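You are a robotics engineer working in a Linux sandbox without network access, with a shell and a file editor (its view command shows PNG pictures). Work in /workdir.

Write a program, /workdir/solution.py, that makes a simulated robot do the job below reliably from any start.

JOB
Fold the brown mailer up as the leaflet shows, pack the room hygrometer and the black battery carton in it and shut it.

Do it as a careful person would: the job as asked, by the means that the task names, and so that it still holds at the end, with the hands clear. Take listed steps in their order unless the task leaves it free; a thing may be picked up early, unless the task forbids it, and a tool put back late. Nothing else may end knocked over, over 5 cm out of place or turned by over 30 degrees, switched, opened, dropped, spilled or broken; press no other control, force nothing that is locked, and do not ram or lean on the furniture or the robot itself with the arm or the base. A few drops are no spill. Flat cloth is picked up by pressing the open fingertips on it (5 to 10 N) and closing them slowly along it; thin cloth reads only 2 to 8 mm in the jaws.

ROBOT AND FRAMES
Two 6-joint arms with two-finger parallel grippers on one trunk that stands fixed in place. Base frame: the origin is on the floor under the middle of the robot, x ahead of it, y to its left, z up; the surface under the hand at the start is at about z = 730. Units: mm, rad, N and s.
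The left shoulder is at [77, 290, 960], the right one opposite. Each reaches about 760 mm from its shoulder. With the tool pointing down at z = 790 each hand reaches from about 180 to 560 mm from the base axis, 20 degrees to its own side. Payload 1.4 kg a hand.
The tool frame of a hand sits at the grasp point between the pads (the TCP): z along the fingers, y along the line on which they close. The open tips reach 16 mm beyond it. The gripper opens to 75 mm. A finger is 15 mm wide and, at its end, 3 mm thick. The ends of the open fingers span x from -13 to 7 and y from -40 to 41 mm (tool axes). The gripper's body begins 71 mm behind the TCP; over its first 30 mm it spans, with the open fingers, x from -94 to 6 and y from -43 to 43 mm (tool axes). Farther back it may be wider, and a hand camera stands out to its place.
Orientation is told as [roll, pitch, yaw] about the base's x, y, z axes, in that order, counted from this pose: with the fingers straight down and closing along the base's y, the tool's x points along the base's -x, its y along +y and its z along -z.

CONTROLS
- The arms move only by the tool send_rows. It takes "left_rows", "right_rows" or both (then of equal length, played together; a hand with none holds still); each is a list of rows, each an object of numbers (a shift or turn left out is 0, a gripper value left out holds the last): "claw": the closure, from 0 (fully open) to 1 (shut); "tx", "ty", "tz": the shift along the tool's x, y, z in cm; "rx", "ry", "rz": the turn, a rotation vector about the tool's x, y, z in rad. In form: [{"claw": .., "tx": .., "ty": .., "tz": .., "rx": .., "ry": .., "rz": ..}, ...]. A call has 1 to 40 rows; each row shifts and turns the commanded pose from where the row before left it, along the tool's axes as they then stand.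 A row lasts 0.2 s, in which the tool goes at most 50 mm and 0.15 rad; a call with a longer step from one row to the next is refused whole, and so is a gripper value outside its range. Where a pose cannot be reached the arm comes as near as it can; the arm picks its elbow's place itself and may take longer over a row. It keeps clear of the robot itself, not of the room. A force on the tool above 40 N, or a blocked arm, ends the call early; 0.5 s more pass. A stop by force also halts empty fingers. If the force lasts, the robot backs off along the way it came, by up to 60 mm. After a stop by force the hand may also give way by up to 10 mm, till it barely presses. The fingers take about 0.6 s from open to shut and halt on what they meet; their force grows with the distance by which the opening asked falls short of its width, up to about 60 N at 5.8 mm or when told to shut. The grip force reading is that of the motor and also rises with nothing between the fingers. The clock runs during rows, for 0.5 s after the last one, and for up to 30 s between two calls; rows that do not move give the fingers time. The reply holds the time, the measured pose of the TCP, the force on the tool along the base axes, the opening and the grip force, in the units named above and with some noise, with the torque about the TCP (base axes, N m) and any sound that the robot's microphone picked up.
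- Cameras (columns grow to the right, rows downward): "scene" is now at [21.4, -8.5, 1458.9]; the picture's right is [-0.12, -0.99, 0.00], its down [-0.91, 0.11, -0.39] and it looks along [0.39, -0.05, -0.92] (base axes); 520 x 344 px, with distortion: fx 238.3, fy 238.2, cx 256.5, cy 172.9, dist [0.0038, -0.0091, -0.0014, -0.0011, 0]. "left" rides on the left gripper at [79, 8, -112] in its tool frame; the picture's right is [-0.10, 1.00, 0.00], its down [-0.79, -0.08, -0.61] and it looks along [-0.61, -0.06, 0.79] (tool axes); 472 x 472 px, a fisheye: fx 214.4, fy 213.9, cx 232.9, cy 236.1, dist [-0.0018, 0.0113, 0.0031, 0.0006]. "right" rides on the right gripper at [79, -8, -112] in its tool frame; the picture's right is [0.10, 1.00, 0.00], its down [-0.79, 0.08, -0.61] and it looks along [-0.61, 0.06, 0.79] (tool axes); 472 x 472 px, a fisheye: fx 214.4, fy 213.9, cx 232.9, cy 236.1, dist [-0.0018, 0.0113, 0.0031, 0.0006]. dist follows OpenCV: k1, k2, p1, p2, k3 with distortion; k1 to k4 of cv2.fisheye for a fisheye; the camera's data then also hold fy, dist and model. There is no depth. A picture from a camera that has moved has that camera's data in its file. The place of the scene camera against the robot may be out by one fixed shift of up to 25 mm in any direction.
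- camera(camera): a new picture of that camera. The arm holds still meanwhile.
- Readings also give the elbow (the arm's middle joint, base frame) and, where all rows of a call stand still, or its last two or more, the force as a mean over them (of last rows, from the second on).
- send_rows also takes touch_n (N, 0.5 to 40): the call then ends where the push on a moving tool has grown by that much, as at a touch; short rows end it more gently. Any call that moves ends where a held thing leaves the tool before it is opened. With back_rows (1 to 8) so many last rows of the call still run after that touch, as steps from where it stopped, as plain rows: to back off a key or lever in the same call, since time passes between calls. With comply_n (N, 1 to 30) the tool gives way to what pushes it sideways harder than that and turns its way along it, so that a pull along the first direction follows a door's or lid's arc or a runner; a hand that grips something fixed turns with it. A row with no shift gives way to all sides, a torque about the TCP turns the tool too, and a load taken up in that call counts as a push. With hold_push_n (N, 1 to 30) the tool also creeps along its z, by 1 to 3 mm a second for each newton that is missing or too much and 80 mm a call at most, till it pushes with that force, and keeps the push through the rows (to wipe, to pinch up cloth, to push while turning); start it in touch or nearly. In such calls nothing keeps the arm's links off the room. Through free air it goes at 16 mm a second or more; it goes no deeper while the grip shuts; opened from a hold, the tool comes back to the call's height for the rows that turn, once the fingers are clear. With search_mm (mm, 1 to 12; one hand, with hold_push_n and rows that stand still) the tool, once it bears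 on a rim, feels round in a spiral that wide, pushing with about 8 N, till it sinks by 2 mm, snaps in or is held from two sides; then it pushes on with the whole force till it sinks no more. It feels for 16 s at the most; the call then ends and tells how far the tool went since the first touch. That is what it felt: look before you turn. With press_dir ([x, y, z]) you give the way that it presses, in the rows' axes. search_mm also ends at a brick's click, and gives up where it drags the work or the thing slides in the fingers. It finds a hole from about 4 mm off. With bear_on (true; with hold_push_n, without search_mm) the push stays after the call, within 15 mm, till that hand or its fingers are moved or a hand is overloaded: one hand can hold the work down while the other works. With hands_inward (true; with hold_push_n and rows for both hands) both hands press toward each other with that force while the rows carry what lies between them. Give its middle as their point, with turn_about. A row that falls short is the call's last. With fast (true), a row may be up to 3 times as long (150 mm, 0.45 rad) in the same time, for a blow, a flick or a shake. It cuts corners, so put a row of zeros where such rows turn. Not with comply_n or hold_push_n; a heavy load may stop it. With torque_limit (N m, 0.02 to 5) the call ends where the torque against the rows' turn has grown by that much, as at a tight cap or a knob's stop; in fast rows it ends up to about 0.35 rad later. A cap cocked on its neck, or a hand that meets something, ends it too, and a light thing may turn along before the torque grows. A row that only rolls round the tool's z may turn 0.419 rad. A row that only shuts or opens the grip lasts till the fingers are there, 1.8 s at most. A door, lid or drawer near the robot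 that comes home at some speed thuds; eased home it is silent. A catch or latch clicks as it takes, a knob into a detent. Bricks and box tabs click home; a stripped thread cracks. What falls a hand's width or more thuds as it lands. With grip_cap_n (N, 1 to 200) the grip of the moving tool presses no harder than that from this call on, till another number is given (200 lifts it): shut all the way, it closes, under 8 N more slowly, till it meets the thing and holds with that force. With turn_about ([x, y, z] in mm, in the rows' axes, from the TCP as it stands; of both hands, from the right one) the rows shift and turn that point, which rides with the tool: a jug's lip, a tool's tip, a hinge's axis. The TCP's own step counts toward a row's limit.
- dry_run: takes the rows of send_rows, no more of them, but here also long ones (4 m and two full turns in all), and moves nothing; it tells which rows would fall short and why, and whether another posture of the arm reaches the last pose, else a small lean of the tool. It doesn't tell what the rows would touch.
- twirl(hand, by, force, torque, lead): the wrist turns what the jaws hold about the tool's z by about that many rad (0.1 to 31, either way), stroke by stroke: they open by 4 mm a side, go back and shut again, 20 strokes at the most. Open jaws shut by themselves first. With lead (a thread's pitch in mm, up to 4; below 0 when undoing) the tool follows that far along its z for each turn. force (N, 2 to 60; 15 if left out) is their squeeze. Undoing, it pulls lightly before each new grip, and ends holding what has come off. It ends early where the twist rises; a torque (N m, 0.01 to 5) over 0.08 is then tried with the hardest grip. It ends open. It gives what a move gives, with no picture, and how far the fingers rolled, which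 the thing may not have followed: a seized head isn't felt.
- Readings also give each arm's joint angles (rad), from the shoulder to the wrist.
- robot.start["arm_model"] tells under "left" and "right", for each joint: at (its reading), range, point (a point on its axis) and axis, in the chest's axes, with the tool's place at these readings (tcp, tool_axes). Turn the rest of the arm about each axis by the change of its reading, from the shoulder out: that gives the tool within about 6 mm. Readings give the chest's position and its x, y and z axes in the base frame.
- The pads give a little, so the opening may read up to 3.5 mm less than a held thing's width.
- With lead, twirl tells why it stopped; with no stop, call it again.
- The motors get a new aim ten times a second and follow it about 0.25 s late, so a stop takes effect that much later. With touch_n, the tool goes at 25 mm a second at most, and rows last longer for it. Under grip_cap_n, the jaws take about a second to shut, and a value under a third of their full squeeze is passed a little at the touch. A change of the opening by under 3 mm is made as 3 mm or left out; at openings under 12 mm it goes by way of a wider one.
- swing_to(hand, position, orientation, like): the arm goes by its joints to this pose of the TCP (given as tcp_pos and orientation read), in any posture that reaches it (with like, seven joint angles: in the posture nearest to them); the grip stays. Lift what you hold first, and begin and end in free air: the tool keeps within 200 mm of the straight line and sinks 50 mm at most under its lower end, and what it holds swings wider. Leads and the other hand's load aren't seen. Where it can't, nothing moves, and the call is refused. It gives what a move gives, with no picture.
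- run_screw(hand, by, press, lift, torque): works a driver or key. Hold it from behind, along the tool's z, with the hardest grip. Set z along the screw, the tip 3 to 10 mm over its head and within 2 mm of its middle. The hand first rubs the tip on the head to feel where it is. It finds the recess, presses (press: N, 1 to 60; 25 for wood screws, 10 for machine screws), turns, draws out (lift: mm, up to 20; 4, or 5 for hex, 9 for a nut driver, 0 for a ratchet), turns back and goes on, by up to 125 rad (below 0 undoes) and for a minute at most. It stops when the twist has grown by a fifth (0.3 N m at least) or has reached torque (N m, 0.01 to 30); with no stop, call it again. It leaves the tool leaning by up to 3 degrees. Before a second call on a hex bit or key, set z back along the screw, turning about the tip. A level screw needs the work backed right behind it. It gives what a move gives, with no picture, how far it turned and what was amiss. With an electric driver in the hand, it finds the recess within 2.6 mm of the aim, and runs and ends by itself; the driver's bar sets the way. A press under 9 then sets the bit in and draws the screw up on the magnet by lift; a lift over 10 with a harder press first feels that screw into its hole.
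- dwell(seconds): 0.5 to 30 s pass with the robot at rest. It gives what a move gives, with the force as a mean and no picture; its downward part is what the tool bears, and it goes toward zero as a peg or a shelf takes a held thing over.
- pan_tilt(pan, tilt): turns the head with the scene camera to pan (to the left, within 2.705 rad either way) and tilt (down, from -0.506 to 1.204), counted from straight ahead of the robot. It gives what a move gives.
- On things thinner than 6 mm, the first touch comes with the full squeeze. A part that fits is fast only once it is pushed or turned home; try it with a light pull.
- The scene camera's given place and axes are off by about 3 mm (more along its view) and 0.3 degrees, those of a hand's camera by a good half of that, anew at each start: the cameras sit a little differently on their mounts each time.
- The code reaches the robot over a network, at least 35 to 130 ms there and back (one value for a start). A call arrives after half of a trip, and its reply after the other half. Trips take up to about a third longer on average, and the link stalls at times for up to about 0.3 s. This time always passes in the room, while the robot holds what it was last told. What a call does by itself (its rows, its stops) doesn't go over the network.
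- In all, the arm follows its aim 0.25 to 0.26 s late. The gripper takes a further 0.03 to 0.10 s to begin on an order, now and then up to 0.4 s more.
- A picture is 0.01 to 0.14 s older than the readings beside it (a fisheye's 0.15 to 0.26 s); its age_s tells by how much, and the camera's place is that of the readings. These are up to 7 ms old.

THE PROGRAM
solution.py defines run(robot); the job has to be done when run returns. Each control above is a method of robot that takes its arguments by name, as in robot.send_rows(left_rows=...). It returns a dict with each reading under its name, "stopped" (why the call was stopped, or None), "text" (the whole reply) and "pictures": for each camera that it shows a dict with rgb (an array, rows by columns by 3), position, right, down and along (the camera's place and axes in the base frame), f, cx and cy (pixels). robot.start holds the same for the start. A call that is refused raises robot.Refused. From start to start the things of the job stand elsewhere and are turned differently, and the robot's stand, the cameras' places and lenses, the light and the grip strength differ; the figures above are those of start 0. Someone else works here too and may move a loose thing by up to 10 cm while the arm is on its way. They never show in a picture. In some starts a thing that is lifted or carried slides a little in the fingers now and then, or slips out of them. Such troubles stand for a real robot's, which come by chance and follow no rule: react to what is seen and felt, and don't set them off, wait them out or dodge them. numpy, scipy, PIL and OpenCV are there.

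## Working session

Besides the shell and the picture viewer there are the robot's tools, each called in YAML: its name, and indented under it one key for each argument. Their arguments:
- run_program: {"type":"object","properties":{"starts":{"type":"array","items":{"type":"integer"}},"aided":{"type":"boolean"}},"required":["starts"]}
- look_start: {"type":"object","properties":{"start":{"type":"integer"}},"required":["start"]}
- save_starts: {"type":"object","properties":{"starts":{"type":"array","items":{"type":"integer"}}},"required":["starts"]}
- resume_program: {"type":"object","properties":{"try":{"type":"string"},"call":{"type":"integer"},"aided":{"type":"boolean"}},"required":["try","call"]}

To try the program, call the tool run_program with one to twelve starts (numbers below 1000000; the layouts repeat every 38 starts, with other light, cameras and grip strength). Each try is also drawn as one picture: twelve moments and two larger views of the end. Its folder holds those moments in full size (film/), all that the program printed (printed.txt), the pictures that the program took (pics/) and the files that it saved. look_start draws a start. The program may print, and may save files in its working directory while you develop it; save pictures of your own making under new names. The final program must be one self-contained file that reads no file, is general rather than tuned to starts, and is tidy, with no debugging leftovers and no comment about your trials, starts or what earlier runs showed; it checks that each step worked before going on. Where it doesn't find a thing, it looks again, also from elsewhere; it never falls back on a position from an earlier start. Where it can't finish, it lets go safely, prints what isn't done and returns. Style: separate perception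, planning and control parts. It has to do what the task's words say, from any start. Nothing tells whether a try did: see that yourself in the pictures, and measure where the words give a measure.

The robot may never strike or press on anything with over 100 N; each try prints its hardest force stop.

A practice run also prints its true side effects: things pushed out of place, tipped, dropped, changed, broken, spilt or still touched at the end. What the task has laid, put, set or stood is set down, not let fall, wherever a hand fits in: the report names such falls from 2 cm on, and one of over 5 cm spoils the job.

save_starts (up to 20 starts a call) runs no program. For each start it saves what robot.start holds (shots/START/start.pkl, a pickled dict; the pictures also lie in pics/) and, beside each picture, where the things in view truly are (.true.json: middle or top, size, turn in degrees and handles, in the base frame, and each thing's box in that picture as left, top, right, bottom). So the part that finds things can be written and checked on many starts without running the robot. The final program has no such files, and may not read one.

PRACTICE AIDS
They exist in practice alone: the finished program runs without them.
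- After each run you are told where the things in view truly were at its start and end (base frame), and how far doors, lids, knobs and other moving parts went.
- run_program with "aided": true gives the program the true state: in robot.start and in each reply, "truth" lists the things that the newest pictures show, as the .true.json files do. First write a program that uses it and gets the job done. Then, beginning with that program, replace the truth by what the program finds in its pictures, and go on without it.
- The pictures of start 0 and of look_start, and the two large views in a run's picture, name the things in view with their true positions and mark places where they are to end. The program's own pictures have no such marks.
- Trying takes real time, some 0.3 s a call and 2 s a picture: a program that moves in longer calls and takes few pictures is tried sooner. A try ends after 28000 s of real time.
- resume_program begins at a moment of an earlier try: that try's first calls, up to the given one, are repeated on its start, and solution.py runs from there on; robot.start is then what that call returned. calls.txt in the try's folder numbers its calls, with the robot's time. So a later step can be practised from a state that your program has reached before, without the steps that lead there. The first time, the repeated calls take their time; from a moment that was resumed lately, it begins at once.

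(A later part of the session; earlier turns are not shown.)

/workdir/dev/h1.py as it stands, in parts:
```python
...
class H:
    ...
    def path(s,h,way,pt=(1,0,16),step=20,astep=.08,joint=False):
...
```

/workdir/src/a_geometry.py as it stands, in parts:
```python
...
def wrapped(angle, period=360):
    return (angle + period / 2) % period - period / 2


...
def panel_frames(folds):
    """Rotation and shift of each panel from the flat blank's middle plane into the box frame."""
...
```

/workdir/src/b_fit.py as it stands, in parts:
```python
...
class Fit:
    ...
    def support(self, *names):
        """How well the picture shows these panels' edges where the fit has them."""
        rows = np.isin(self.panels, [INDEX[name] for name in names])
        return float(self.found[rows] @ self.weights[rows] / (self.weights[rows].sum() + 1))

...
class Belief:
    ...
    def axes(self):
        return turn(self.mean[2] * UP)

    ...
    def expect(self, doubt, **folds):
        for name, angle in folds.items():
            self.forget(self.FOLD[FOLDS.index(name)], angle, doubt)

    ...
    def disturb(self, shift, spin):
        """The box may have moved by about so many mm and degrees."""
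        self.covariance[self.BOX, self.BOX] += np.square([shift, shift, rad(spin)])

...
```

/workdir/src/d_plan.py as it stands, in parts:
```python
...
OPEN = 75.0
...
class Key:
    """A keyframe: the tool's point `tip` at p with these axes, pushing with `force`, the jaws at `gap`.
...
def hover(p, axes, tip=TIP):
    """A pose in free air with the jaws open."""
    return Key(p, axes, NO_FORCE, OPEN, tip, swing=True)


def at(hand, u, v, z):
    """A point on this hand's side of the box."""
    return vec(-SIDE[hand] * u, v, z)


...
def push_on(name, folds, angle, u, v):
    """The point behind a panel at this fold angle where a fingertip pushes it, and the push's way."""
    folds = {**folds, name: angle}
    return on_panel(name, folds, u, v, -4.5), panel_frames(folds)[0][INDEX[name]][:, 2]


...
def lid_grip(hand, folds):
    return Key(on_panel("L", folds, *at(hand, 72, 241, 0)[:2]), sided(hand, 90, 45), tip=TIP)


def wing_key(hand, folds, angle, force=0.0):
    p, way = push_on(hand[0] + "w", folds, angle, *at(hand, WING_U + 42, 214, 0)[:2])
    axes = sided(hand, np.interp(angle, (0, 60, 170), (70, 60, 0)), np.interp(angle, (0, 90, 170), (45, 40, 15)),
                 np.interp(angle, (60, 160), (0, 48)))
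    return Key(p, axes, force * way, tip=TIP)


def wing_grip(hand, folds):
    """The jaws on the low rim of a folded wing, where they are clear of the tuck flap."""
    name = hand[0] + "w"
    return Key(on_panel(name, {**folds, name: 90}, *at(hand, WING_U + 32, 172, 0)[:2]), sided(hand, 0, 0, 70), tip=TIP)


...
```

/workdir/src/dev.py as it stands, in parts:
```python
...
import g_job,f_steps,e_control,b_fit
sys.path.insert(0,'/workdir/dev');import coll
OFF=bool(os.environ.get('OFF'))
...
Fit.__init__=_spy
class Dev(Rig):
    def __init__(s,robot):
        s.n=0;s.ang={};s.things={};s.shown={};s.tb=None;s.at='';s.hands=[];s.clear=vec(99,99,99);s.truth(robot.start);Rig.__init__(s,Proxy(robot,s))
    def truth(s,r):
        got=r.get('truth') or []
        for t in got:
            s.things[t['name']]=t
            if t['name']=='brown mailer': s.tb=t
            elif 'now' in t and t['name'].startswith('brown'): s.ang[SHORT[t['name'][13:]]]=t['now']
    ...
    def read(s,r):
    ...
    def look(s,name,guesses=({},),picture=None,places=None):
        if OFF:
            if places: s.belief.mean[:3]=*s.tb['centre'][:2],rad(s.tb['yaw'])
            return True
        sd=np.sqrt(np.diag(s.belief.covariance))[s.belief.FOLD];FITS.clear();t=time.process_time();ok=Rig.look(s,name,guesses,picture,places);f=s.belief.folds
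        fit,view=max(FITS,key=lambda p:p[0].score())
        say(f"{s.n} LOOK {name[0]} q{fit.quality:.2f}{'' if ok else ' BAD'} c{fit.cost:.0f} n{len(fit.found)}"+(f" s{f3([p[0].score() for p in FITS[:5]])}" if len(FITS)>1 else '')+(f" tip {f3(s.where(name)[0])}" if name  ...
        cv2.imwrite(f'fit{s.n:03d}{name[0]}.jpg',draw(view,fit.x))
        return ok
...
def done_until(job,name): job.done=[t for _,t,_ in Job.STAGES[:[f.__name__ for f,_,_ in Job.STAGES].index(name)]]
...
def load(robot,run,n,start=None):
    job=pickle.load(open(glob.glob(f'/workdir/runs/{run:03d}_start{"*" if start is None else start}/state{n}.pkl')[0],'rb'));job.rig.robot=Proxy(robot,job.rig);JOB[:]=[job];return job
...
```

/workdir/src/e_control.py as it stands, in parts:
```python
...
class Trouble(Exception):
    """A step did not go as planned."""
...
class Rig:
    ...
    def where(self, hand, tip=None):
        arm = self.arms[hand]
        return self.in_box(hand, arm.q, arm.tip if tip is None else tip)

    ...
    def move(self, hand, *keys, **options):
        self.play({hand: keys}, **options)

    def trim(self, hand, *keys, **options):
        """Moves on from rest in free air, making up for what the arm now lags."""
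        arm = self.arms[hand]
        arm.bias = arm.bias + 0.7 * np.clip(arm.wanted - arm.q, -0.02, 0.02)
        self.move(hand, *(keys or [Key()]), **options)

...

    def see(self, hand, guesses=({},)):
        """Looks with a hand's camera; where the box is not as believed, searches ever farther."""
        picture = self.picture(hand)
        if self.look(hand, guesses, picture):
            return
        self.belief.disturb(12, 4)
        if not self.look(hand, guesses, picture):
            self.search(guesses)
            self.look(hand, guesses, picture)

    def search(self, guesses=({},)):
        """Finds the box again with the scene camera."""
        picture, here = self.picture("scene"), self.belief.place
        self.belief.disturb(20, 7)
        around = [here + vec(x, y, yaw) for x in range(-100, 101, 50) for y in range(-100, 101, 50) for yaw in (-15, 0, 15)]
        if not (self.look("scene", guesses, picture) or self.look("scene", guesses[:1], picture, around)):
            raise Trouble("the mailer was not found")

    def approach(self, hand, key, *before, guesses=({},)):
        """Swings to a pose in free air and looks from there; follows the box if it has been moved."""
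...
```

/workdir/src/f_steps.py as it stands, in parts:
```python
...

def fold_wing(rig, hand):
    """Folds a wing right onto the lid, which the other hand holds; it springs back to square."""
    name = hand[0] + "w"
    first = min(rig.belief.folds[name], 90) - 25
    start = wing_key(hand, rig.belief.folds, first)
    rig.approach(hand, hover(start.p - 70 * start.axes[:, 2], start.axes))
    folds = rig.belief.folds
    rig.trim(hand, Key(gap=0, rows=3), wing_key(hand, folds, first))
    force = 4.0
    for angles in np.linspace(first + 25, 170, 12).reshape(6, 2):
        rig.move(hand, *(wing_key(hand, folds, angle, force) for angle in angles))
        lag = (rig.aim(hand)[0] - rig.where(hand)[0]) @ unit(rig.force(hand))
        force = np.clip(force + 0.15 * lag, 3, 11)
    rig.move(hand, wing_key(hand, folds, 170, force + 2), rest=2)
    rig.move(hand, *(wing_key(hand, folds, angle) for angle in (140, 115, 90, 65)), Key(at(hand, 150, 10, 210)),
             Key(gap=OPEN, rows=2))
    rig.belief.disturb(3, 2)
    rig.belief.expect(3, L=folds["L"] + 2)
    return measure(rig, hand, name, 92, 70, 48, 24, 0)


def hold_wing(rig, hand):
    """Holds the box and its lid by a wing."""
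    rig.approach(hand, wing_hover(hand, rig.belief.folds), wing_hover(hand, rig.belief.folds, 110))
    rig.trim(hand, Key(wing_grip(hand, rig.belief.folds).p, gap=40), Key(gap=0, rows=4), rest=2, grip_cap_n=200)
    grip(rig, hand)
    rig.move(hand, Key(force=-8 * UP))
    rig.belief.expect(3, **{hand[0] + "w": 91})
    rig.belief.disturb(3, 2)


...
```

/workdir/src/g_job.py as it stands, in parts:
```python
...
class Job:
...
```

View /workdir/view/a.jpg

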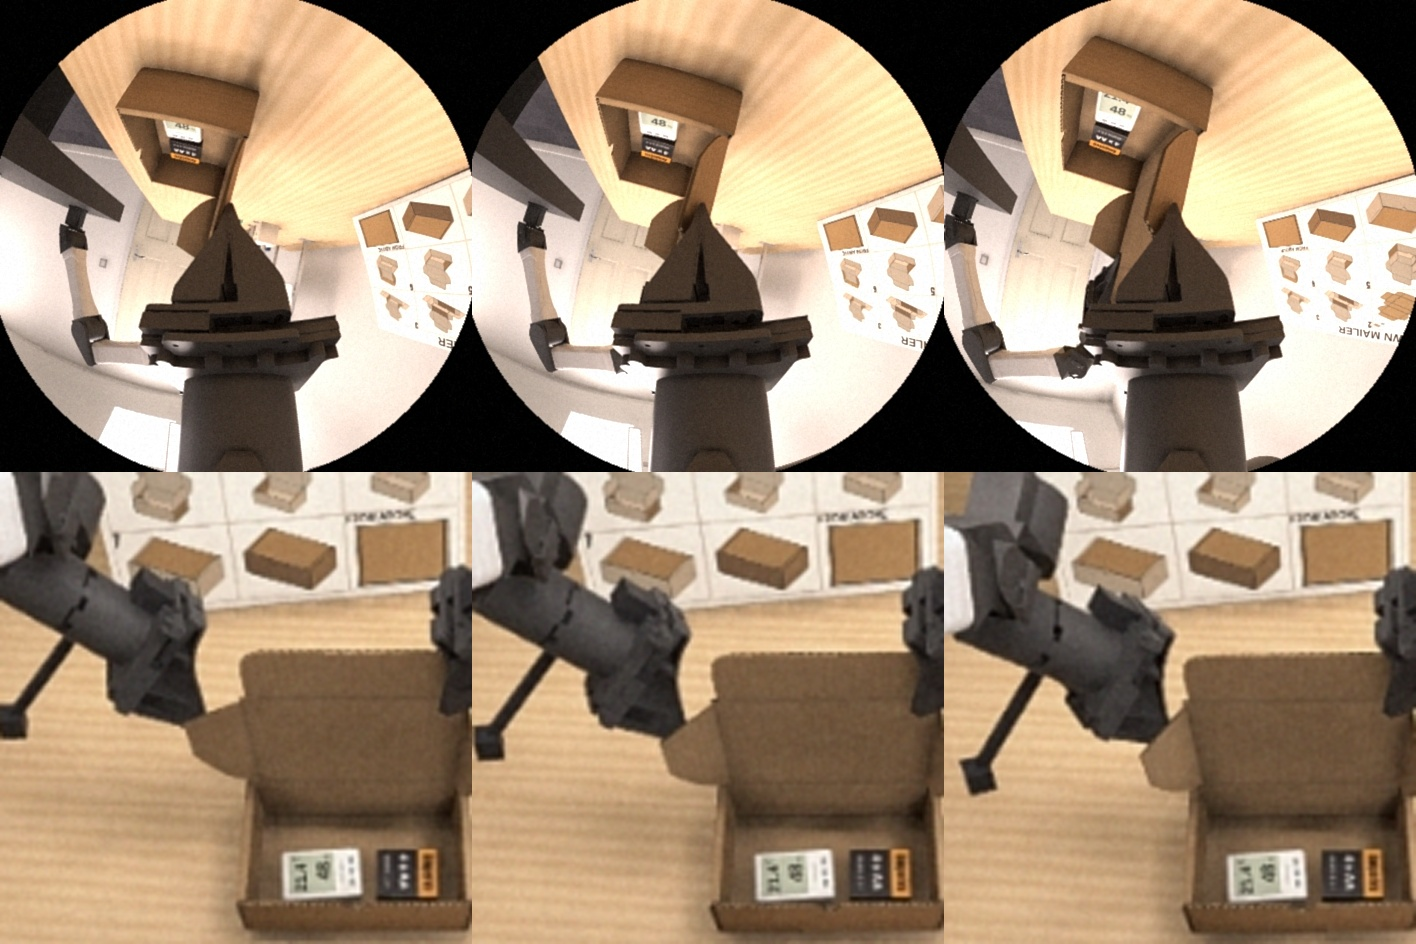

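```bash
cd /workdir; python3 - <<'E'
import cv2,numpy as np
d='runs/096_start24/'
ims=[cv2.resize(cv2.imread(d+n),(700,700)) for n in ('fit261r.jpg','fit273l.jpg','fit277l.jpg')]
cv2.imwrite('view/a.jpg',np.hstack(ims))
E
cat src/b_fit.py
```

```text
from a_geometry import *

# ============================================================================================
# Perception: cameras, fitting the folded blank to a picture, the belief
# ============================================================================================


class Camera:
    def __init__(self, picture):
        self.position = vec(*picture["position"])
        u, _, vt = np.linalg.svd(np.c_[picture["right"], picture["down"], picture["along"]])
        self.axes = u @ vt
        self.focal, self.centre = vec(picture["f"], picture["fy"]), vec(picture["cx"], picture["cy"])
        self.dist, self.fisheye = vec(*picture["dist"]), picture["model"] == "fisheye"

    def project(self, points):
        local, k = (points - self.position) @ self.axes, self.dist
        if self.fisheye:
            r = np.hypot(local[..., 0], local[..., 1]) + 1e-9
            t = np.arctan2(r, local[..., 2])
            gain = t * np.polyval([*k[::-1], 1], t * t) / r
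            return local[..., :2] * gain[..., None] * self.focal + self.centre
        x, y = (local[..., i] / np.maximum(local[..., 2], 1e-3) for i in (0, 1))
        r2 = np.minimum(x * x + y * y, 4)
        gain = np.polyval([k[4], k[1], k[0], 1], r2)
        return np.stack([x * gain + 2 * k[2] * x * y + k[3] * (r2 + 2 * x * x),
                         y * gain + 2 * k[3] * x * y + k[2] * (r2 + 2 * y * y)], -1) * self.focal + self.centre


def sample(image, pixels):
    maps = [pixels[..., k].reshape(len(pixels), -1).astype(np.float32) for k in (0, 1)]
    return cv2.remap(image, *maps, cv2.INTER_LINEAR).reshape(pixels.shape[:-1] + image.shape[2:])


def grid(origin, row_step, column_step, rows, columns):
    return origin + np.arange(rows)[:, None, None] * row_step + np.arange(columns)[:, None] * column_step


def mount_offset(picture, tcp, axes):
    """How far a hand camera sits off its stated place (tool axes), told by the open fingertips."""
    camera, grey, cell = Camera(picture), picture["rgb"].astype(np.float32).mean(2), 0.25
    ends, faces = [], []
    for side in (-1, 1):
        patch = sample(grey, camera.project(grid(tcp + axes @ vec(18, 27 * side, 16), -cell * axes[:, 0],
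                                                 cell * side * axes[:, 1], 90, 90)))
        dark, light = np.percentile(patch, 4), np.median(patch[:, :12])
        finger = patch < (dark + light) / 2
        if light < 2 * dark or finger[:8].any() or finger[:, :8].any() or not finger[-1].any():
            return None
        top = finger.any(1).argmax()
        ends.append(18 - cell * top)
        faces.append(side * (27 + cell * finger[top + 8:top + 24].argmax(1).mean()))
    eye = axes.T @ (camera.position - tcp)
    seen = vec(np.mean(ends), np.mean(faces), 16)
    offset = vec(TIP_SEEN_X, 0, 16) - eye - (seen - eye) * TIP_SEEN_GAP / (faces[1] - faces[0])
    return offset if norm(offset) < 9 else None


TIP_SEEN_X, TIP_SEEN_GAP = 6.0, 76.0


class View:
    """A picture made ready for edge search. The camera's pose is corrected about the pivot."""

    def __init__(self, picture, pivot=None, offset=0.0):
        self.camera, self.rgb = Camera(picture), picture["rgb"]
        self.position, self.axes = self.camera.position + offset, self.camera.axes
        self.pivot = self.position if pivot is None else pivot
        rgb = self.rgb.astype(np.float32)
        grey, soft = rgb[..., :2].mean(2), cv2.GaussianBlur(rgb, (0, 0), 1)
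        self.shade = np.log(grey + 2)
        warmth, level = np.log((soft[..., 0] + 4) / (soft[..., 2] + 4)), np.percentile(grey[grey > 15], 75)
        brown = np.percentile(warmth[grey > 0.7 * level], 75)
        usable = (soft[..., 0] > 0.27 * level) & (warmth > brown - np.where(soft[..., 0] > 0.5 * level, 0.22, 0.1))
        self.usable = cv2.erode(usable.astype(np.uint8), np.ones((3, 3), np.uint8)).astype(np.float32)

    def placed(self, x):
        """The camera in the box frame. x: the box's x, y and yaw, the camera's shift and turn."""
        box, error = turn(x[2] * UP), turn(x[6:9])
        self.camera.axes = box.T @ error @ self.axes
        self.camera.position = box.T @ (self.pivot + error @ (self.position - self.pivot) + x[3:6]
                                        - vec(x[0], x[1], TABLE_Z))
        return self.camera


CUT, CREASE, DOUBLE_CREASE = range(3)


def strokes_of_blank(length=22):
    """Short pieces of the outline and the creases: panel, kind, middle, half chord, outward normal."""
    strokes = []

    def add(panel, kind, a, b, trim):
        a, b = vec(*a, 0), vec(*b, 0)
        way, size = (b - a) / norm(b - a), norm(b - a) - 2 * trim
        count = max(1, round(size / length)) if size > 11 else 0
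        for k in range(count):
            strokes.append((INDEX[panel], kind, a + way * (trim + size * (k + 0.5) / count),
                            way * size / count / 2, np.cross(way, UP)))

    hinges = [(vec(*PANELS[name][1][-1], 0), vec(*PANELS[name][1][0], 0)) for name in FOLDS]
    for name in FOLDS:
        outline = PANELS[name][1]
        if name[1:] == "t":
            add(name, DOUBLE_CREASE, *(vec(*outline[k]) * vec(1.02, 1) for k in (-1, 0)), 4)
        elif name[1:] != "i":
            add(name, CREASE, outline[-1], outline[0], 4)
        for a, b in zip(outline, outline[1:]):
            middle = (vec(*a, 0) + vec(*b, 0)) / 2
            if not any(norm(middle - p) + norm(middle - q) < norm(p - q) + 1e-6 for p, q in hinges):
                add(name, CUT, a, b, 1.5)
    return [np.array(column) for column in zip(*strokes)]


STROKE_PANEL, STROKE_KIND, STROKE_MIDDLE, STROKE_HALF, STROKE_OUT = strokes_of_blank()
MASK_ORIGIN = vec(260, 170)
PANEL_MASKS = np.array([cv2.fillPoly(np.zeros((520, 520), np.uint8),
                                     [np.int32(np.round((outline + MASK_ORIGIN) * 16))], 1, shift=4)
                        for _, outline in PANELS.values()], bool)
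PIXEL_STEP, UNSEEN, GOOD_FIT = 0.5, 0.25, 0.33


def panel_hits(turns, shifts, eye, points):
    """For each panel and point: how far past the point the ray from the eye meets it, or nan."""
    eyes, distance = np.einsum("kji,kj->ki", turns, eye - shifts), norm(points - eye, axis=1)
    rays = np.einsum("kji,nj->kni", turns, (points - eye) / distance[:, None])
    run = -eyes[:, 2:] / np.where(np.abs(rays[..., 2]) < 1e-6, 1e-6, rays[..., 2])
    cell = np.clip(np.round(eyes[:, None, :2] + run[..., None] * rays[..., :2] + MASK_ORIGIN), 0, 519).astype(int)
    met = PANEL_MASKS[np.arange(len(turns))[:, None], cell[..., 1], cell[..., 0]] & (run > 0)
    return np.where(met, run - distance, np.nan)


def dot(a, b):
    return (a * b).sum(-1)


def unit(a):
    return a / (norm(a, axis=-1, keepdims=True) + 1e-9)


class Evidence:
    """The strokes that a camera should see and, for each offset across a stroke in the picture,
    how much the picture looks like that stroke there (0 to 1, UNSEEN where it is covered)."""

    def __init__(self, view, x, folds, reach):
        camera = view.placed(x)
        turns, shifts = panel_frames(folds)

        def folded(flat):
            return np.einsum("nij,nj->ni", turns[STROKE_PANEL], flat)

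        half, normal = folded(STROKE_HALF), turns[STROKE_PANEL, :, 2]
        ray = unit(folded(STROKE_MIDDLE) + shifts[STROKE_PANEL] - camera.position)
        across = unit(np.cross(ray, half))
        across *= np.sign(dot(across, folded(STROKE_OUT)) + 1e-9)[:, None]
        facing, cut = -dot(ray, normal), STROKE_KIND == CUT
        bent = np.array([folds.get(name, 0.0) for name in NAMES])[STROKE_PANEL] > 25
        flat = STROKE_MIDDLE + np.sign(np.where(cut, dot(across, normal), facing))[:, None] * UP * CARD / 2
        middle = folded(flat) + shifts[STROKE_PANEL]

        probes = np.r_[middle - 0.8 * half, middle + 0.8 * half, middle + 4 * across]
        hits = panel_hits(turns, shifts, camera.position, probes).reshape(len(turns), 3, -1)
        hits[STROKE_PANEL, :, np.arange(len(middle))] = np.nan
        hidden = (hits[:, :2] < -np.where(cut, 2.5, 5)).any((0, 1))
        on_table = cut & np.isnan(hits[:, 2]).all(0)

        pixels = camera.project(middle[:, None] + half[:, None] * np.linspace(-0.9, 0.9, 7)[:, None])
        chord = pixels[:, -1] - pixels[:, 0]
        normals = unit(chord[:, ::-1] * vec(-1, 1))
        scale = dot(camera.project(middle + across) - pixels[:, 3], normals)
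        normals *= np.sign(scale)[:, None]
        inside = ((pixels > 2) & (pixels < vec(*view.shade.shape[::-1]) - 3)).all((1, 2))
        plain = cut | (np.abs(facing) > 0.25) & ~(bent & ((facing < 0) | (STROKE_KIND == DOUBLE_CREASE)))
        k = np.flatnonzero(~hidden & inside & plain & (norm(chord, axis=1) > 3))

        pad = 16
        offsets = np.arange(-reach / PIXEL_STEP - pad, reach / PIXEL_STEP + pad + 0.1) * PIXEL_STEP
        likeness, clear = np.zeros((0, len(offsets))), np.zeros((0, len(offsets)), bool)
        if len(k):
            at = pixels[k, None] + normals[k, None, None] * offsets[:, None, None]
            width = np.abs(scale * facing)[k] * np.where(STROKE_KIND[k] == DOUBLE_CREASE, 8, 3.5)
            likeness = self.rate(sample(view.shade, at).mean(2), width, on_table[k], (~cut & ~bent)[k])
            clear = ~maximum_filter1d(sample(view.usable, at).min(2) < 0.5, 9, axis=1)
        keep = clear[:, pad:-pad].mean(1) > 0.3
        self.likeness = np.where(clear, likeness, UNSEEN)[keep, pad:-pad]
        k = k[keep]
        self.strokes, self.flat, self.normals = k, flat[k], normals[k]
        self.weights = np.sqrt(np.minimum(norm(chord[k], axis=1) / 14, 1))

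    @staticmethod
    def rate(profiles, width, on_table, flat_crease):
        """Card on the table is a step to lighter, a flat crease a dark band, the rest any edge."""
        def neighbours(blur, apart):
            smooth, n = gaussian_filter1d(profiles, blur / PIXEL_STEP, axis=1), int(apart / PIXEL_STEP)
            return np.roll(smooth, n, 1), smooth, np.roll(smooth, -n, 1)

        before, _, after = neighbours(0.6, 1.5)
        step = after - before
        before, here, after = neighbours(0.6, 2)
        line = np.minimum(before, after) - here
        band = np.zeros_like(profiles)
        for size, apart in enumerate((2, 3, 5, 8)):
            before, here, after = neighbours(0.35 * apart, apart)
            rows = np.digitize(width, (2.4, 3.9, 6.3)) == size
            band[rows] = ((before + after) / 2 - here - 0.3 * np.abs(before - after))[rows]
        return np.select([on_table[:, None], flat_crease[:, None]],
                         [np.tanh(np.maximum(step, -0.3 * step) / 0.16), np.tanh(np.maximum(band, 0) / 0.05)],
                         0.8 * np.tanh(np.maximum(np.abs(step), 1.5 * line) / 0.12))

    def pixels(self, view, x, folds):
        turns, shifts = panel_frames(folds)
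        panel = STROKE_PANEL[self.strokes]
        return view.placed(x).project(np.einsum("nij,nj->ni", turns[panel], self.flat) + shifts[panel])

    def at(self, offsets, likeness=None):
        likeness = self.likeness if likeness is None else likeness
        last = likeness.shape[1] - 1
        columns = np.clip(np.round(offsets / PIXEL_STEP + last / 2), 0, last).astype(int)
        return likeness[np.arange(len(likeness)), columns]


def folds_of(x):
    return dict(zip(FOLDS, x[9:]))


class Fit:
    """The most likely box pose (3), camera error (6) and fold angles for a picture and a prior."""

    def __init__(self, view, mean, covariance):
        root, rng = np.linalg.cholesky(covariance), np.random.default_rng(0)
        z = np.zeros(len(mean))
        self.x, self.covariance, self.quality, self.cost = mean, covariance, 0.0, 0.0
        self.panels, self.found, self.weights = np.zeros(0, int), np.zeros(0), np.zeros(0)
        evidence = Evidence(view, mean, folds_of(mean), 8)
        if len(evidence.strokes) < 6:
            return
        doubt = np.percentile(norm(self.slopes(view, evidence, mean, root), axis=1), 90)
        for reach in [r for r in (32, 16) if 3.5 * doubt > r * 0.6] + [8, 4]:
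            x = mean + root @ z
            evidence = Evidence(view, x, folds_of(x), reach)
            if len(evidence.strokes) < 6:
                return
            slopes = self.slopes(view, evidence, x, root)
            step, information = self.refine(evidence, slopes, z, self.search(evidence, slopes, z, reach, rng))
            z = z + step
        found = evidence.at(slopes @ step)
        seen = found != UNSEEN
        self.panels, self.found, self.weights = STROKE_PANEL[evidence.strokes[seen]], found[seen], evidence.weights[seen]
        self.x, self.covariance = mean + root @ z, root @ np.linalg.inv(information) @ root.T
        self.quality, self.cost = self.support(*NAMES), z @ z / 2

    def support(self, *names):
        """How well the picture shows these panels' edges where the fit has them."""
        rows = np.isin(self.panels, [INDEX[name] for name in names])
        return float(self.found[rows] @ self.weights[rows] / (self.weights[rows].sum() + 1))

    def score(self):
        return 3 * (self.found - 0.4) @ self.weights - self.cost

    @staticmethod
    def slopes(view, evidence, x, root):
        """Pixels across each stroke for a standard deviation of each of the prior's components."""
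        here = evidence.pixels(view, x, folds_of(x))
        moved = [evidence.pixels(view, x + 0.02 * e, folds_of(x + 0.02 * e)) for e in root.T]
        return dot(np.array(moved) - here, evidence.normals).T / 0.02

    @staticmethod
    def search(evidence, slopes, z, reach, rng):
        """Cross-entropy search on ever less blurred evidence."""
        size, step = len(z), np.zeros(len(z))
        spread = np.linalg.inv(np.eye(size) + slopes.T @ slopes * 48 / len(slopes) / reach**2)
        for _ in range(16):
            blur = max(0.35 * np.sqrt(np.median(dot(slopes @ spread, slopes))), 0.3) / PIXEL_STEP
            likeness = gaussian_filter1d(maximum_filter1d(evidence.likeness, 2 * int(blur) + 1, axis=1), 0.7 * blur, axis=1)
            likeness[:, [0, -1]] = UNSEEN / 2
            tries = step + rng.standard_normal((1200, size)) @ np.linalg.cholesky(spread + 1e-9 * np.eye(size)).T
            scores = 3 * evidence.at(tries @ slopes.T, likeness) @ evidence.weights - dot(z + tries, z + tries) / 2
            best = tries[np.argsort(-scores)[:100]]
            spread = 0.3 * spread + 0.7 * (best - step).T @ (best - step) / len(best)
            step = best.mean(0)
        return step

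    @staticmethod
    def refine(evidence, slopes, z, step):
        """Weighted least squares toward the nearest peak of each stroke's evidence."""
        likeness = np.where(evidence.likeness == UNSEEN, 0, evidence.likeness)
        offsets = (np.arange(likeness.shape[1]) - likeness.shape[1] // 2) * PIXEL_STEP
        for width in (1.5, 1.2, 1, 1):
            pull = likeness**3 * np.exp(-0.5 * ((offsets - (slopes @ step)[:, None]) / width) ** 2) + 1e-9
            weights = evidence.weights * np.minimum(4 * pull.max(1), 1)
            information = np.eye(len(z)) + slopes.T @ (slopes * weights[:, None])
            step = np.linalg.solve(information, slopes.T @ (weights * (pull @ offsets) / pull.sum(1)) - z)
        return step, information


class Belief:
    """A Kalman filter over the box's pose, its folds and the errors of the arms and the scene camera.
    An arm's error is six joint offsets, a shift in base axes and a shift in tool axes."""

    BOX, FOLD = np.arange(3), np.arange(3, 3 + len(FOLDS))
    ERROR = {"left": FOLD[-1] + 1 + np.arange(12), "right": FOLD[-1] + 13 + np.arange(12),
             "scene": FOLD[-1] + 25 + np.arange(6)}

    def __init__(self):
        arm = [*rad([1.2, 1.5, 1.5, 3.5, 2.5, 2.5]), 14, 14, 14, 1.5, 1.5, 1.5]
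        self.covariance = np.diag(np.square([1, 1, 0.01, *[0.2] * len(FOLDS), *arm, *arm, 12, 12, 12, *rad([0.3] * 3)]))
        self.mean = np.zeros(len(self.covariance))
        self.residue = {hand: np.zeros(6) for hand in SIDE}
        self.mount = dict.fromkeys(SIDE)
        for hand, side in SIDE.items():
            tip_error = np.zeros((3, len(self.mean)))
            q = solve_joints(hand, vec(340, 200 * side, 880), TOOL_DOWN)
            tip_error[:, self.ERROR[hand]] = self.error_basis(hand, q)[:3]
            shared = self.covariance @ tip_error.T
            self.covariance -= shared @ np.linalg.solve(tip_error @ shared + 40 * np.eye(3), shared.T)

    @staticmethod
    def error_basis(hand, q):
        p, axes, points, joints = chain(hand, q)
        return np.block([[np.cross(joints, p - points).T, np.eye(3), axes], [joints.T, np.zeros((3, 6))]])

    def arm_error(self, hand, q):
        return self.error_basis(hand, q) @ self.mean[self.ERROR[hand]] + self.residue[hand]

    def true_pose(self, hand, q):
        (p, axes), error = chain(hand, q)[:2], self.arm_error(hand, q)
        return p + error[:3], turn(error[3:]) @ axes

    def limits(self, hand):
        """The joints' ranges as the motors read them: a joint that is read wrongly meets its stop early."""
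        offsets = 1.4 * self.mean[self.ERROR[hand]][:6]
        return JOINT_LOW - np.minimum(offsets, 0), JOINT_HIGH - np.maximum(offsets, 0)

    def joints_for(self, hand, p, axes, near):
        q = near
        for _ in range(3):
            error = self.arm_error(hand, q)
            q = solve_joints(hand, p - error[:3], turn(-error[3:]) @ axes)
            if q is None:
                break
        return q

    @property
    def origin(self):
        return vec(self.mean[0], self.mean[1], TABLE_Z)

    @property
    def axes(self):
        return turn(self.mean[2] * UP)

    @property
    def place(self):
        return vec(self.mean[0], self.mean[1], wrapped(deg(self.mean[2]) + 90) - 90)

    @property
    def folds(self):
        return dict(zip(FOLDS, self.mean[self.FOLD]))

    def forget(self, index, value, doubt):
        self.covariance[index, :] = self.covariance[:, index] = 0
        self.mean[index], self.covariance[index, index] = value, np.square(doubt)

    def expect(self, doubt, **folds):
        for name, angle in folds.items():
            self.forget(self.FOLD[FOLDS.index(name)], angle, doubt)

    def move_to(self, place, shift, spin):
        """The box has been moved to this place, give or take so many mm and degrees."""
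        self.mean[self.BOX] = place[0], place[1], rad(place[2])
        self.disturb(shift, spin)

    def disturb(self, shift, spin):
        """The box may have moved by about so many mm and degrees."""
        self.covariance[self.BOX, self.BOX] += np.square([shift, shift, rad(spin)])

    def prior(self, name, q, noise):
        """The fit's parameters as a linear map of the state, and their covariance."""
        rows = np.zeros((9 + len(FOLDS), len(self.mean)))
        rows[np.arange(3), self.BOX] = rows[9 + np.arange(len(FOLDS)), self.FOLD] = 1
        rows[3:9, self.ERROR[name]] = np.eye(6) if name == "scene" else self.error_basis(name, q)
        own = np.square([0.2, 0.2, 0.001, *[1.2 * noise] * 3, *[rad(0.5) * noise] * 3, *[0.3] * len(FOLDS)])
        return rows, rows @ self.covariance @ rows.T + np.diag(own)

    def update(self, name, view, q, noise, guesses, places):
        """Takes in the best fit to a view over these guesses, and returns it if it is good enough."""
        rows, covariance = self.prior(name, q, noise)
        fits = []
        for place in places:
            for guess in guesses:
                mean = self.mean.copy()
                mean[self.BOX] = place[0], place[1], rad(place[2])
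                mean[[self.FOLD[FOLDS.index(fold)] for fold in guess]] = list(guess.values())
                fits.append((Fit(view, rows @ mean, covariance), mean))
        fit, mean = max(fits, key=lambda pair: pair[0].score())
        if fit.quality < GOOD_FIT:
            return None
        gain = self.covariance @ rows.T @ np.linalg.inv(covariance)
        self.mean = mean + gain @ (fit.x - rows @ mean)
        self.covariance = self.covariance + gain @ (fit.covariance - covariance) @ gain.T
        if name in SIDE:
            self.residue[name] = (fit.x - rows @ self.mean)[3:9]
        return fit
```

View /workdir/view/a.jpg

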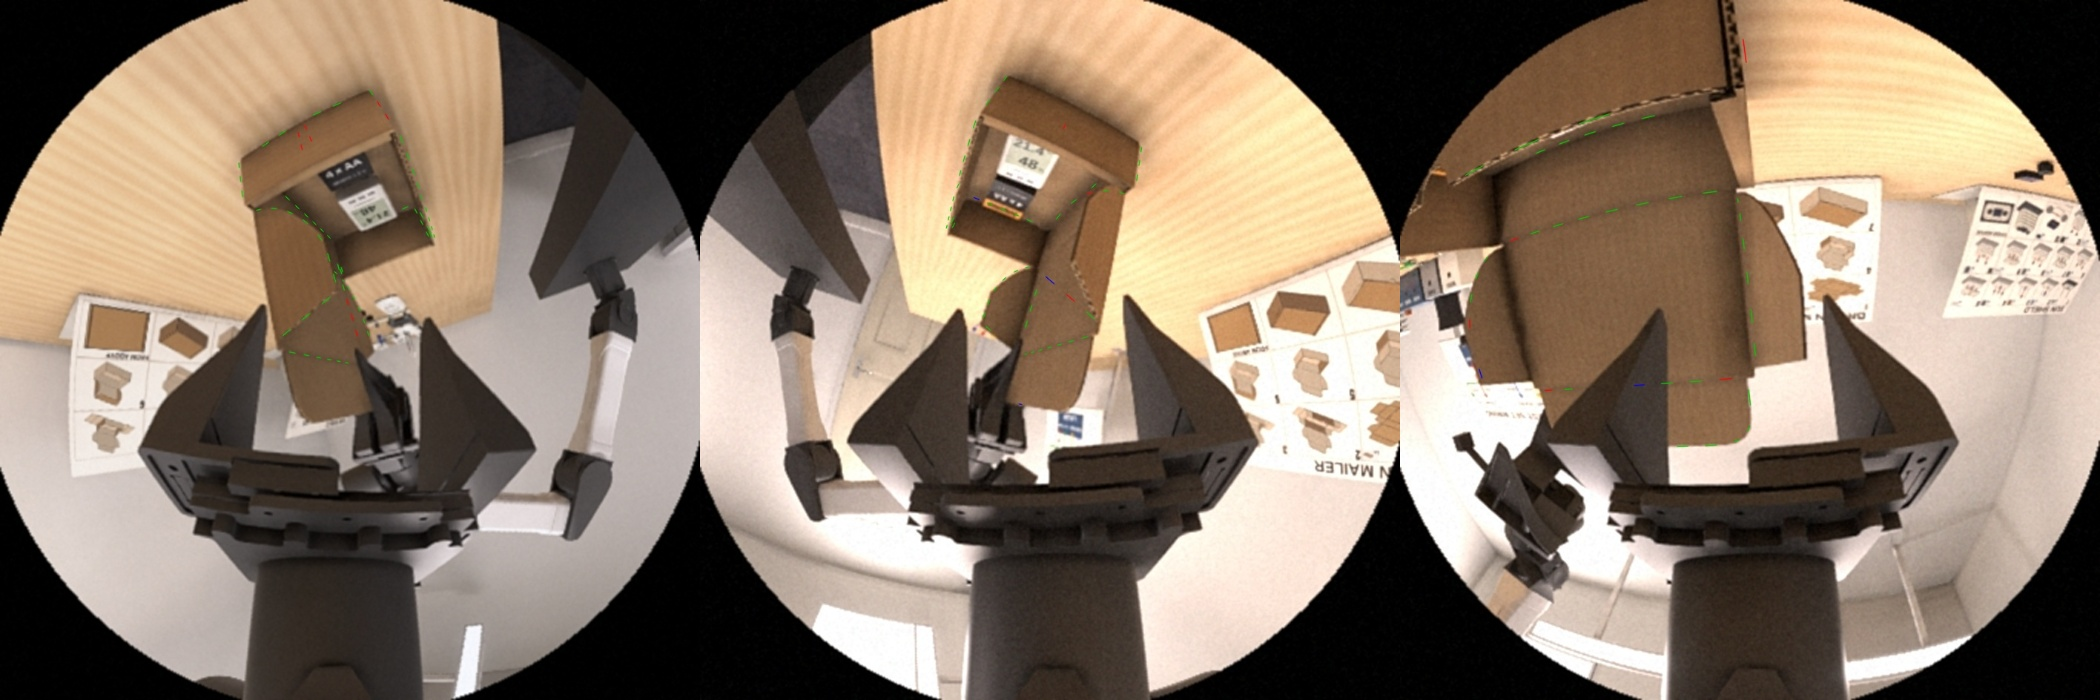

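```bash
cd /workdir; python3 - <<'E'
import sys;sys.path.insert(0,'/workdir/dev')
from ed import sub,cut
print(open('dev/ed.py').read())
s=open('src/f_steps.py').read()
a=s.index('def fold_wing(');b=s.index('def hold_wing(')
s=s[:a]+'''def fold_wing(rig, hand):
    """Folds a wing right onto the lid, which the other hand holds; it springs back to square.
    The fingertip aims a little ahead of where it has got to, and pushes the harder the more it lags."""
    name, start = hand[0] + "w", wing_key(hand, rig.belief.folds, -25)
    rig.approach(hand, hover(start.p - 70 * start.axes[:, 2], start.axes))
    folds, angle, force = rig.belief.folds, -10, 3.0
    rig.trim(hand, Key(gap=0, rows=3), wing_key(hand, folds, -25))
    for _ in range(24):
        goal = min(angle + 22, 180)
        rig.move(hand, wing_key(hand, folds, goal, force))
        angle = wing_angle(hand, folds, rig.where(hand)[0])
        force = np.clip(force + 0.08 * (goal - angle), 0, 13)
        if angle > 176:
            break
    rig.move(hand, Key(force=1.2 * rig.force(hand)), rest=2)
    rig.move(hand, *(wing_key(hand, folds, back) for back in (140, 115, 90, 65) if back < angle), Key(at(hand, 150, 10, 210)),
             Key(gap=OPEN, rows=2))
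    rig.belief.disturb(4, 2)
    rig.belief.expect(4, **{name: 92, "L": folds["L"] + 1})
    if rig.see(hand, [{}, {name: 75}]).support(name) < 0.3:
        rig.belief.expect(8, **{name: 50})
    return rig.belief.folds[name]


'''+s[b:]
open('src/f_steps.py','w').write(s)
s=open('src/d_plan.py').read()
s=s.replace('''def wing_grip(hand, folds):''','''def wing_angle(hand, folds, p):
    """The angle of a wing that a fingertip at p backs."""
    turns, shifts = panel_frames(folds)
    u, _, inward = turns[INDEX["L"]].T @ (p - shifts[INDEX["L"]])
    return wrapped(deg(np.arctan2(inward, -SIDE[hand] * u - WING_U)) - 90) + 96


def wing_grip(hand, folds):''')
s=s.replace('at(hand, 72, 241, 0)','at(hand, 62, 241, 0)')
s=s.replace('''    p, way = push_on(hand[0] + "w", folds, angle, *at(hand, WING_U + 42, 214, 0)[:2])
''','''    p, way = (push_on(hand[0] + "w", folds, angle - lag, *at(hand, WING_U + 42, 214, 0)[:2])[k] for k, lag in enumerate((0, 10)))
''')
open('src/d_plan.py','w').write(s)
s=open('src/e_control.py').read()
old=s[s.index('    def see(self'):s.index('    def search(self')]
new='''    def see(self, hand, guesses=({},)):
        """Looks with a hand's camera; where the box is not as believed, searches ever farther."""
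        picture = self.picture(hand)
        fit = self.look(hand, guesses, picture)
        if not fit:
            self.belief.disturb(12, 4)
            fit = self.look(hand, guesses, picture)
        return fit or (self.search(guesses), self.look(hand, guesses, picture))[1]

'''
new='''    def see(self, hand, guesses=({},)):
        """Looks with a hand's camera; where the box is not as believed, searches ever farther."""
        picture = self.picture(hand)
        fit = self.look(hand, guesses, picture)
        if not fit:
            self.belief.disturb(12, 4)
            fit = self.look(hand, guesses, picture)
        if not fit:
            afar = self.search(guesses)
            fit = self.look(hand, guesses, picture) or afar
        return fit

'''
s=s.replace(old,new)
s=s.replace('''        if not (self.look("scene", guesses, picture) or self.look("scene", guesses[:1], picture, around)):
            raise Trouble("the mailer was not found")
''','''        fit = self.look("scene", guesses, picture) or self.look("scene", guesses[:1], picture, around)
        if not fit:
            raise Trouble("the mailer was not found")
        return fit
''')
open('src/e_control.py','w').write(s)
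s=open('src/dev.py').read()
s=s.replace('''            if places: s.belief.mean[:3]=*s.tb['centre'][:2],rad(s.tb['yaw'])
            return True''','''            if places: s.belief.mean[:3]=*s.tb['centre'][:2],rad(s.tb['yaw'])
            return Sure()''')
s=s.replace('class Dev(Rig):','class Sure:\n    def support(s,*n): return 1\nclass Dev(Rig):')
s=s.replace("""*(f'{k}~{f[k]:.0f}({s.ang.get(k,0):.0f})' for k,d""","""*(f'{k}~{f[k]:.0f}({s.ang.get(k,0):.0f})'+(f'/{fit.support(k):.1f}' if d>4.5 or k[1:]=='w' else '') for k,d""")
s=s.replace("if d>4.5 or abs(f[k]-s.ang.get(k,f[k]))>4))","if d>3.9 or abs(f[k]-s.ang.get(k,f[k]))>4+3*(k[-1]=='e')))")
open('src/dev.py','w').write(s)
E
cat > solution.py <<'E'
import sys; sys.path.insert(0,'/workdir/src')
from dev import *
@guard
def run(robot):
    job=load(robot,96,250,24);rig=job.rig
    Job.attempt=lambda s,stage,t,u:(stage(s),True)[1]
    done_until(job,'fold_wings');job.run()
E
cd src; python3 -c "
from g_job import *
for h in SIDE:
  for a in (-25,0,60,120,180):
    f={'B':88,'L':3}; print(h,a,wing_angle(h,f,wing_key(h,f,a).p))"
```

```text
def sub(p,*pairs):
    p='/workdir/src/'+p;s=open(p).read()
    for a,b in zip(pairs[::2],pairs[1::2]):
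        assert s.count(a)==1,(p,a,s.count(a))
        s=s.replace(a,b)
    open(p,'w').write(s)

def cut(p,a,b,new):
    p='/workdir/src/'+p;s=open(p).read();assert s.count(a)==1,a;i=s.index(a);j=s.index(b,i) if b else len(s);open(p,'w').write(s[:i]+new+s[j:])

left -25 -25.115503566285383
left 0 -0.11550356628541181
left 60 59.88449643371462
left 120 119.88449643371456
left 180 179.88449643371462
right -25 -25.115503566285383
right 0 -0.11550356628541181
right 60 59.88449643371462
right 120 119.88449643371456
right 180 179.88449643371462
```

resume_program:
  try: "096_start24"
  call: 250
  aided: true

```text
start 24: the program ran to its end; ended at 624 s after 81 calls; force stops 0; side effects: none; picture: runs/102_start24/film.png
truly, at the start (base frame, mm): brown mailer middle [359.0, 28.0, 731.0], turned -87.0 degrees; room hygrometer middle [452.0, 359.0, 740.0], turned 58.0 degrees; brown mailer inside top [363.0, 28.0, 733.0], turned -87.0 degrees; black battery carton middle [382.0, -278.0, 738.0], turned 76.0 degrees; brown mailer left wall top middle [348.0, 202.0, 731.0], turned to 0.0 degrees (shut 90.0, open 0.0); brown mailer left outer wall middle [351.0, 167.0, 731.0], turned to 0.0 degrees (shut 90.0, open 0.0); brown mailer left inner wall middle [346.0, 236.0, 731.0], turned to 0.0 degrees (shut 90.0, open 0.0); brown mailer left front ear middle [254.0, 156.0, 731.0], turned to -0.0 degrees (shut 90.0, open 0.0); brown mailer left back ear middle [447.0, 168.0, 731.0], turned to 0.0 degrees (shut 90.0, open 0.0); brown mailer right front ear middle [270.0, -113.0, 731.0], turned to -0.0 degrees (shut 90.0, open 0.0); brown mailer right wall top middle [369.0, -147.0, 731.0], turned to 0.0 degrees (shut 90.0, open 0.0); brown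 mailer right outer wall middle [367.0, -112.0, 731.0], turned to 0.0 degrees (shut 90.0, open 0.0); brown mailer right inner wall middle [371.0, -181.0, 731.0], turned to 0.0 degrees (shut 90.0, open 0.0); brown mailer right back ear middle [463.0, -101.0, 731.0], turned to 0.0 degrees (shut 90.0, open 0.0); brown mailer front wall middle [261.0, 22.0, 731.0], turned to 0.0 degrees (shut 90.0, open 0.0); brown mailer back wall middle [457.0, 34.0, 731.0], turned to -0.0 degrees (shut 90.0, open 0.0)
truly, at the end (base frame, mm): brown mailer middle [421.0, 33.0, 731.0], turned -95.0 degrees; room hygrometer middle [414.0, 71.0, 743.0], turned -3.0 degrees; black battery carton middle [403.0, -14.0, 741.0], turned 173.0 degrees; blue plug middle [474.0, -450.0, 736.0], turned 0.0 degrees; shield roof middle [495.0, 498.0, 738.0], turned -90.0 degrees; spacer middle [484.0, 600.0, 743.0], turned -90.0 degrees; red plug middle [513.0, -478.0, 736.0], turned 0.0 degrees; spacer middle [528.0, 600.0, 743.0], turned -90.0 degrees; yellow plug middle [552.0, -450.0, 736.0], turned 0.0 degrees; thumb nut middle [568.0, 470.0, 737.0], turned -90.0 degrees; thumb nut middle [568.0, 530.0, 737.0], turned -90.0 degrees; right peg strip middle [550.0, 600.0, 736.0], turned -90.0 degrees; spacer middle [572.0, 600.0, 743.0], turned -90.0 degrees; green plug middle [591.0, -480.0, 735.0], turned 0.0 degrees; shield base middle [515.0, 710.0, 787.0], turned -90.0 degrees; brown mailer left wall top middle [429.0, 137.0, 795.0], turned to 83.0 degrees (shut 90.0, open 0.0)
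truly, parts that move: brown mailer left wall top turns from 90 (shut) to 0 (open) degrees: 0 at the start, 0 to 99.2 on the way, 83 at the end; brown mailer left outer wall turns from 90 (shut) to 0 (open) degrees: 0 at the start, 0 to 90.4 on the way, 89.6 at the end; brown mailer left inner wall turns from 90 (shut) to 0 (open) degrees: 0 at the start, 0 to 100.2 on the way, 96.3 at the end; brown mailer left front ear turns from 90 (shut) to 0 (open) degrees: -0 at the start, -7.5 to 172 on the way, 89.6 at the end; brown mailer left back ear turns from 90 (shut) to 0 (open) degrees: 0 at the start, 0 to 172 on the way, 89.6 at the end; brown mailer right front ear turns from 90 (shut) to 0 (open) degrees: -0 at the start, -7.5 to 161.3 on the way, 89.6 at the end; brown mailer right wall top turns from 90 (shut) to 0 (open) degrees: 0 at the start, 0 to 98.7 on the way, 80.8 at the end; brown mailer right outer wall turns from 90 (shut) to 0 (open) degrees: 0 at the start, 0 to 90.4 on the way, 89.6 at the end
```

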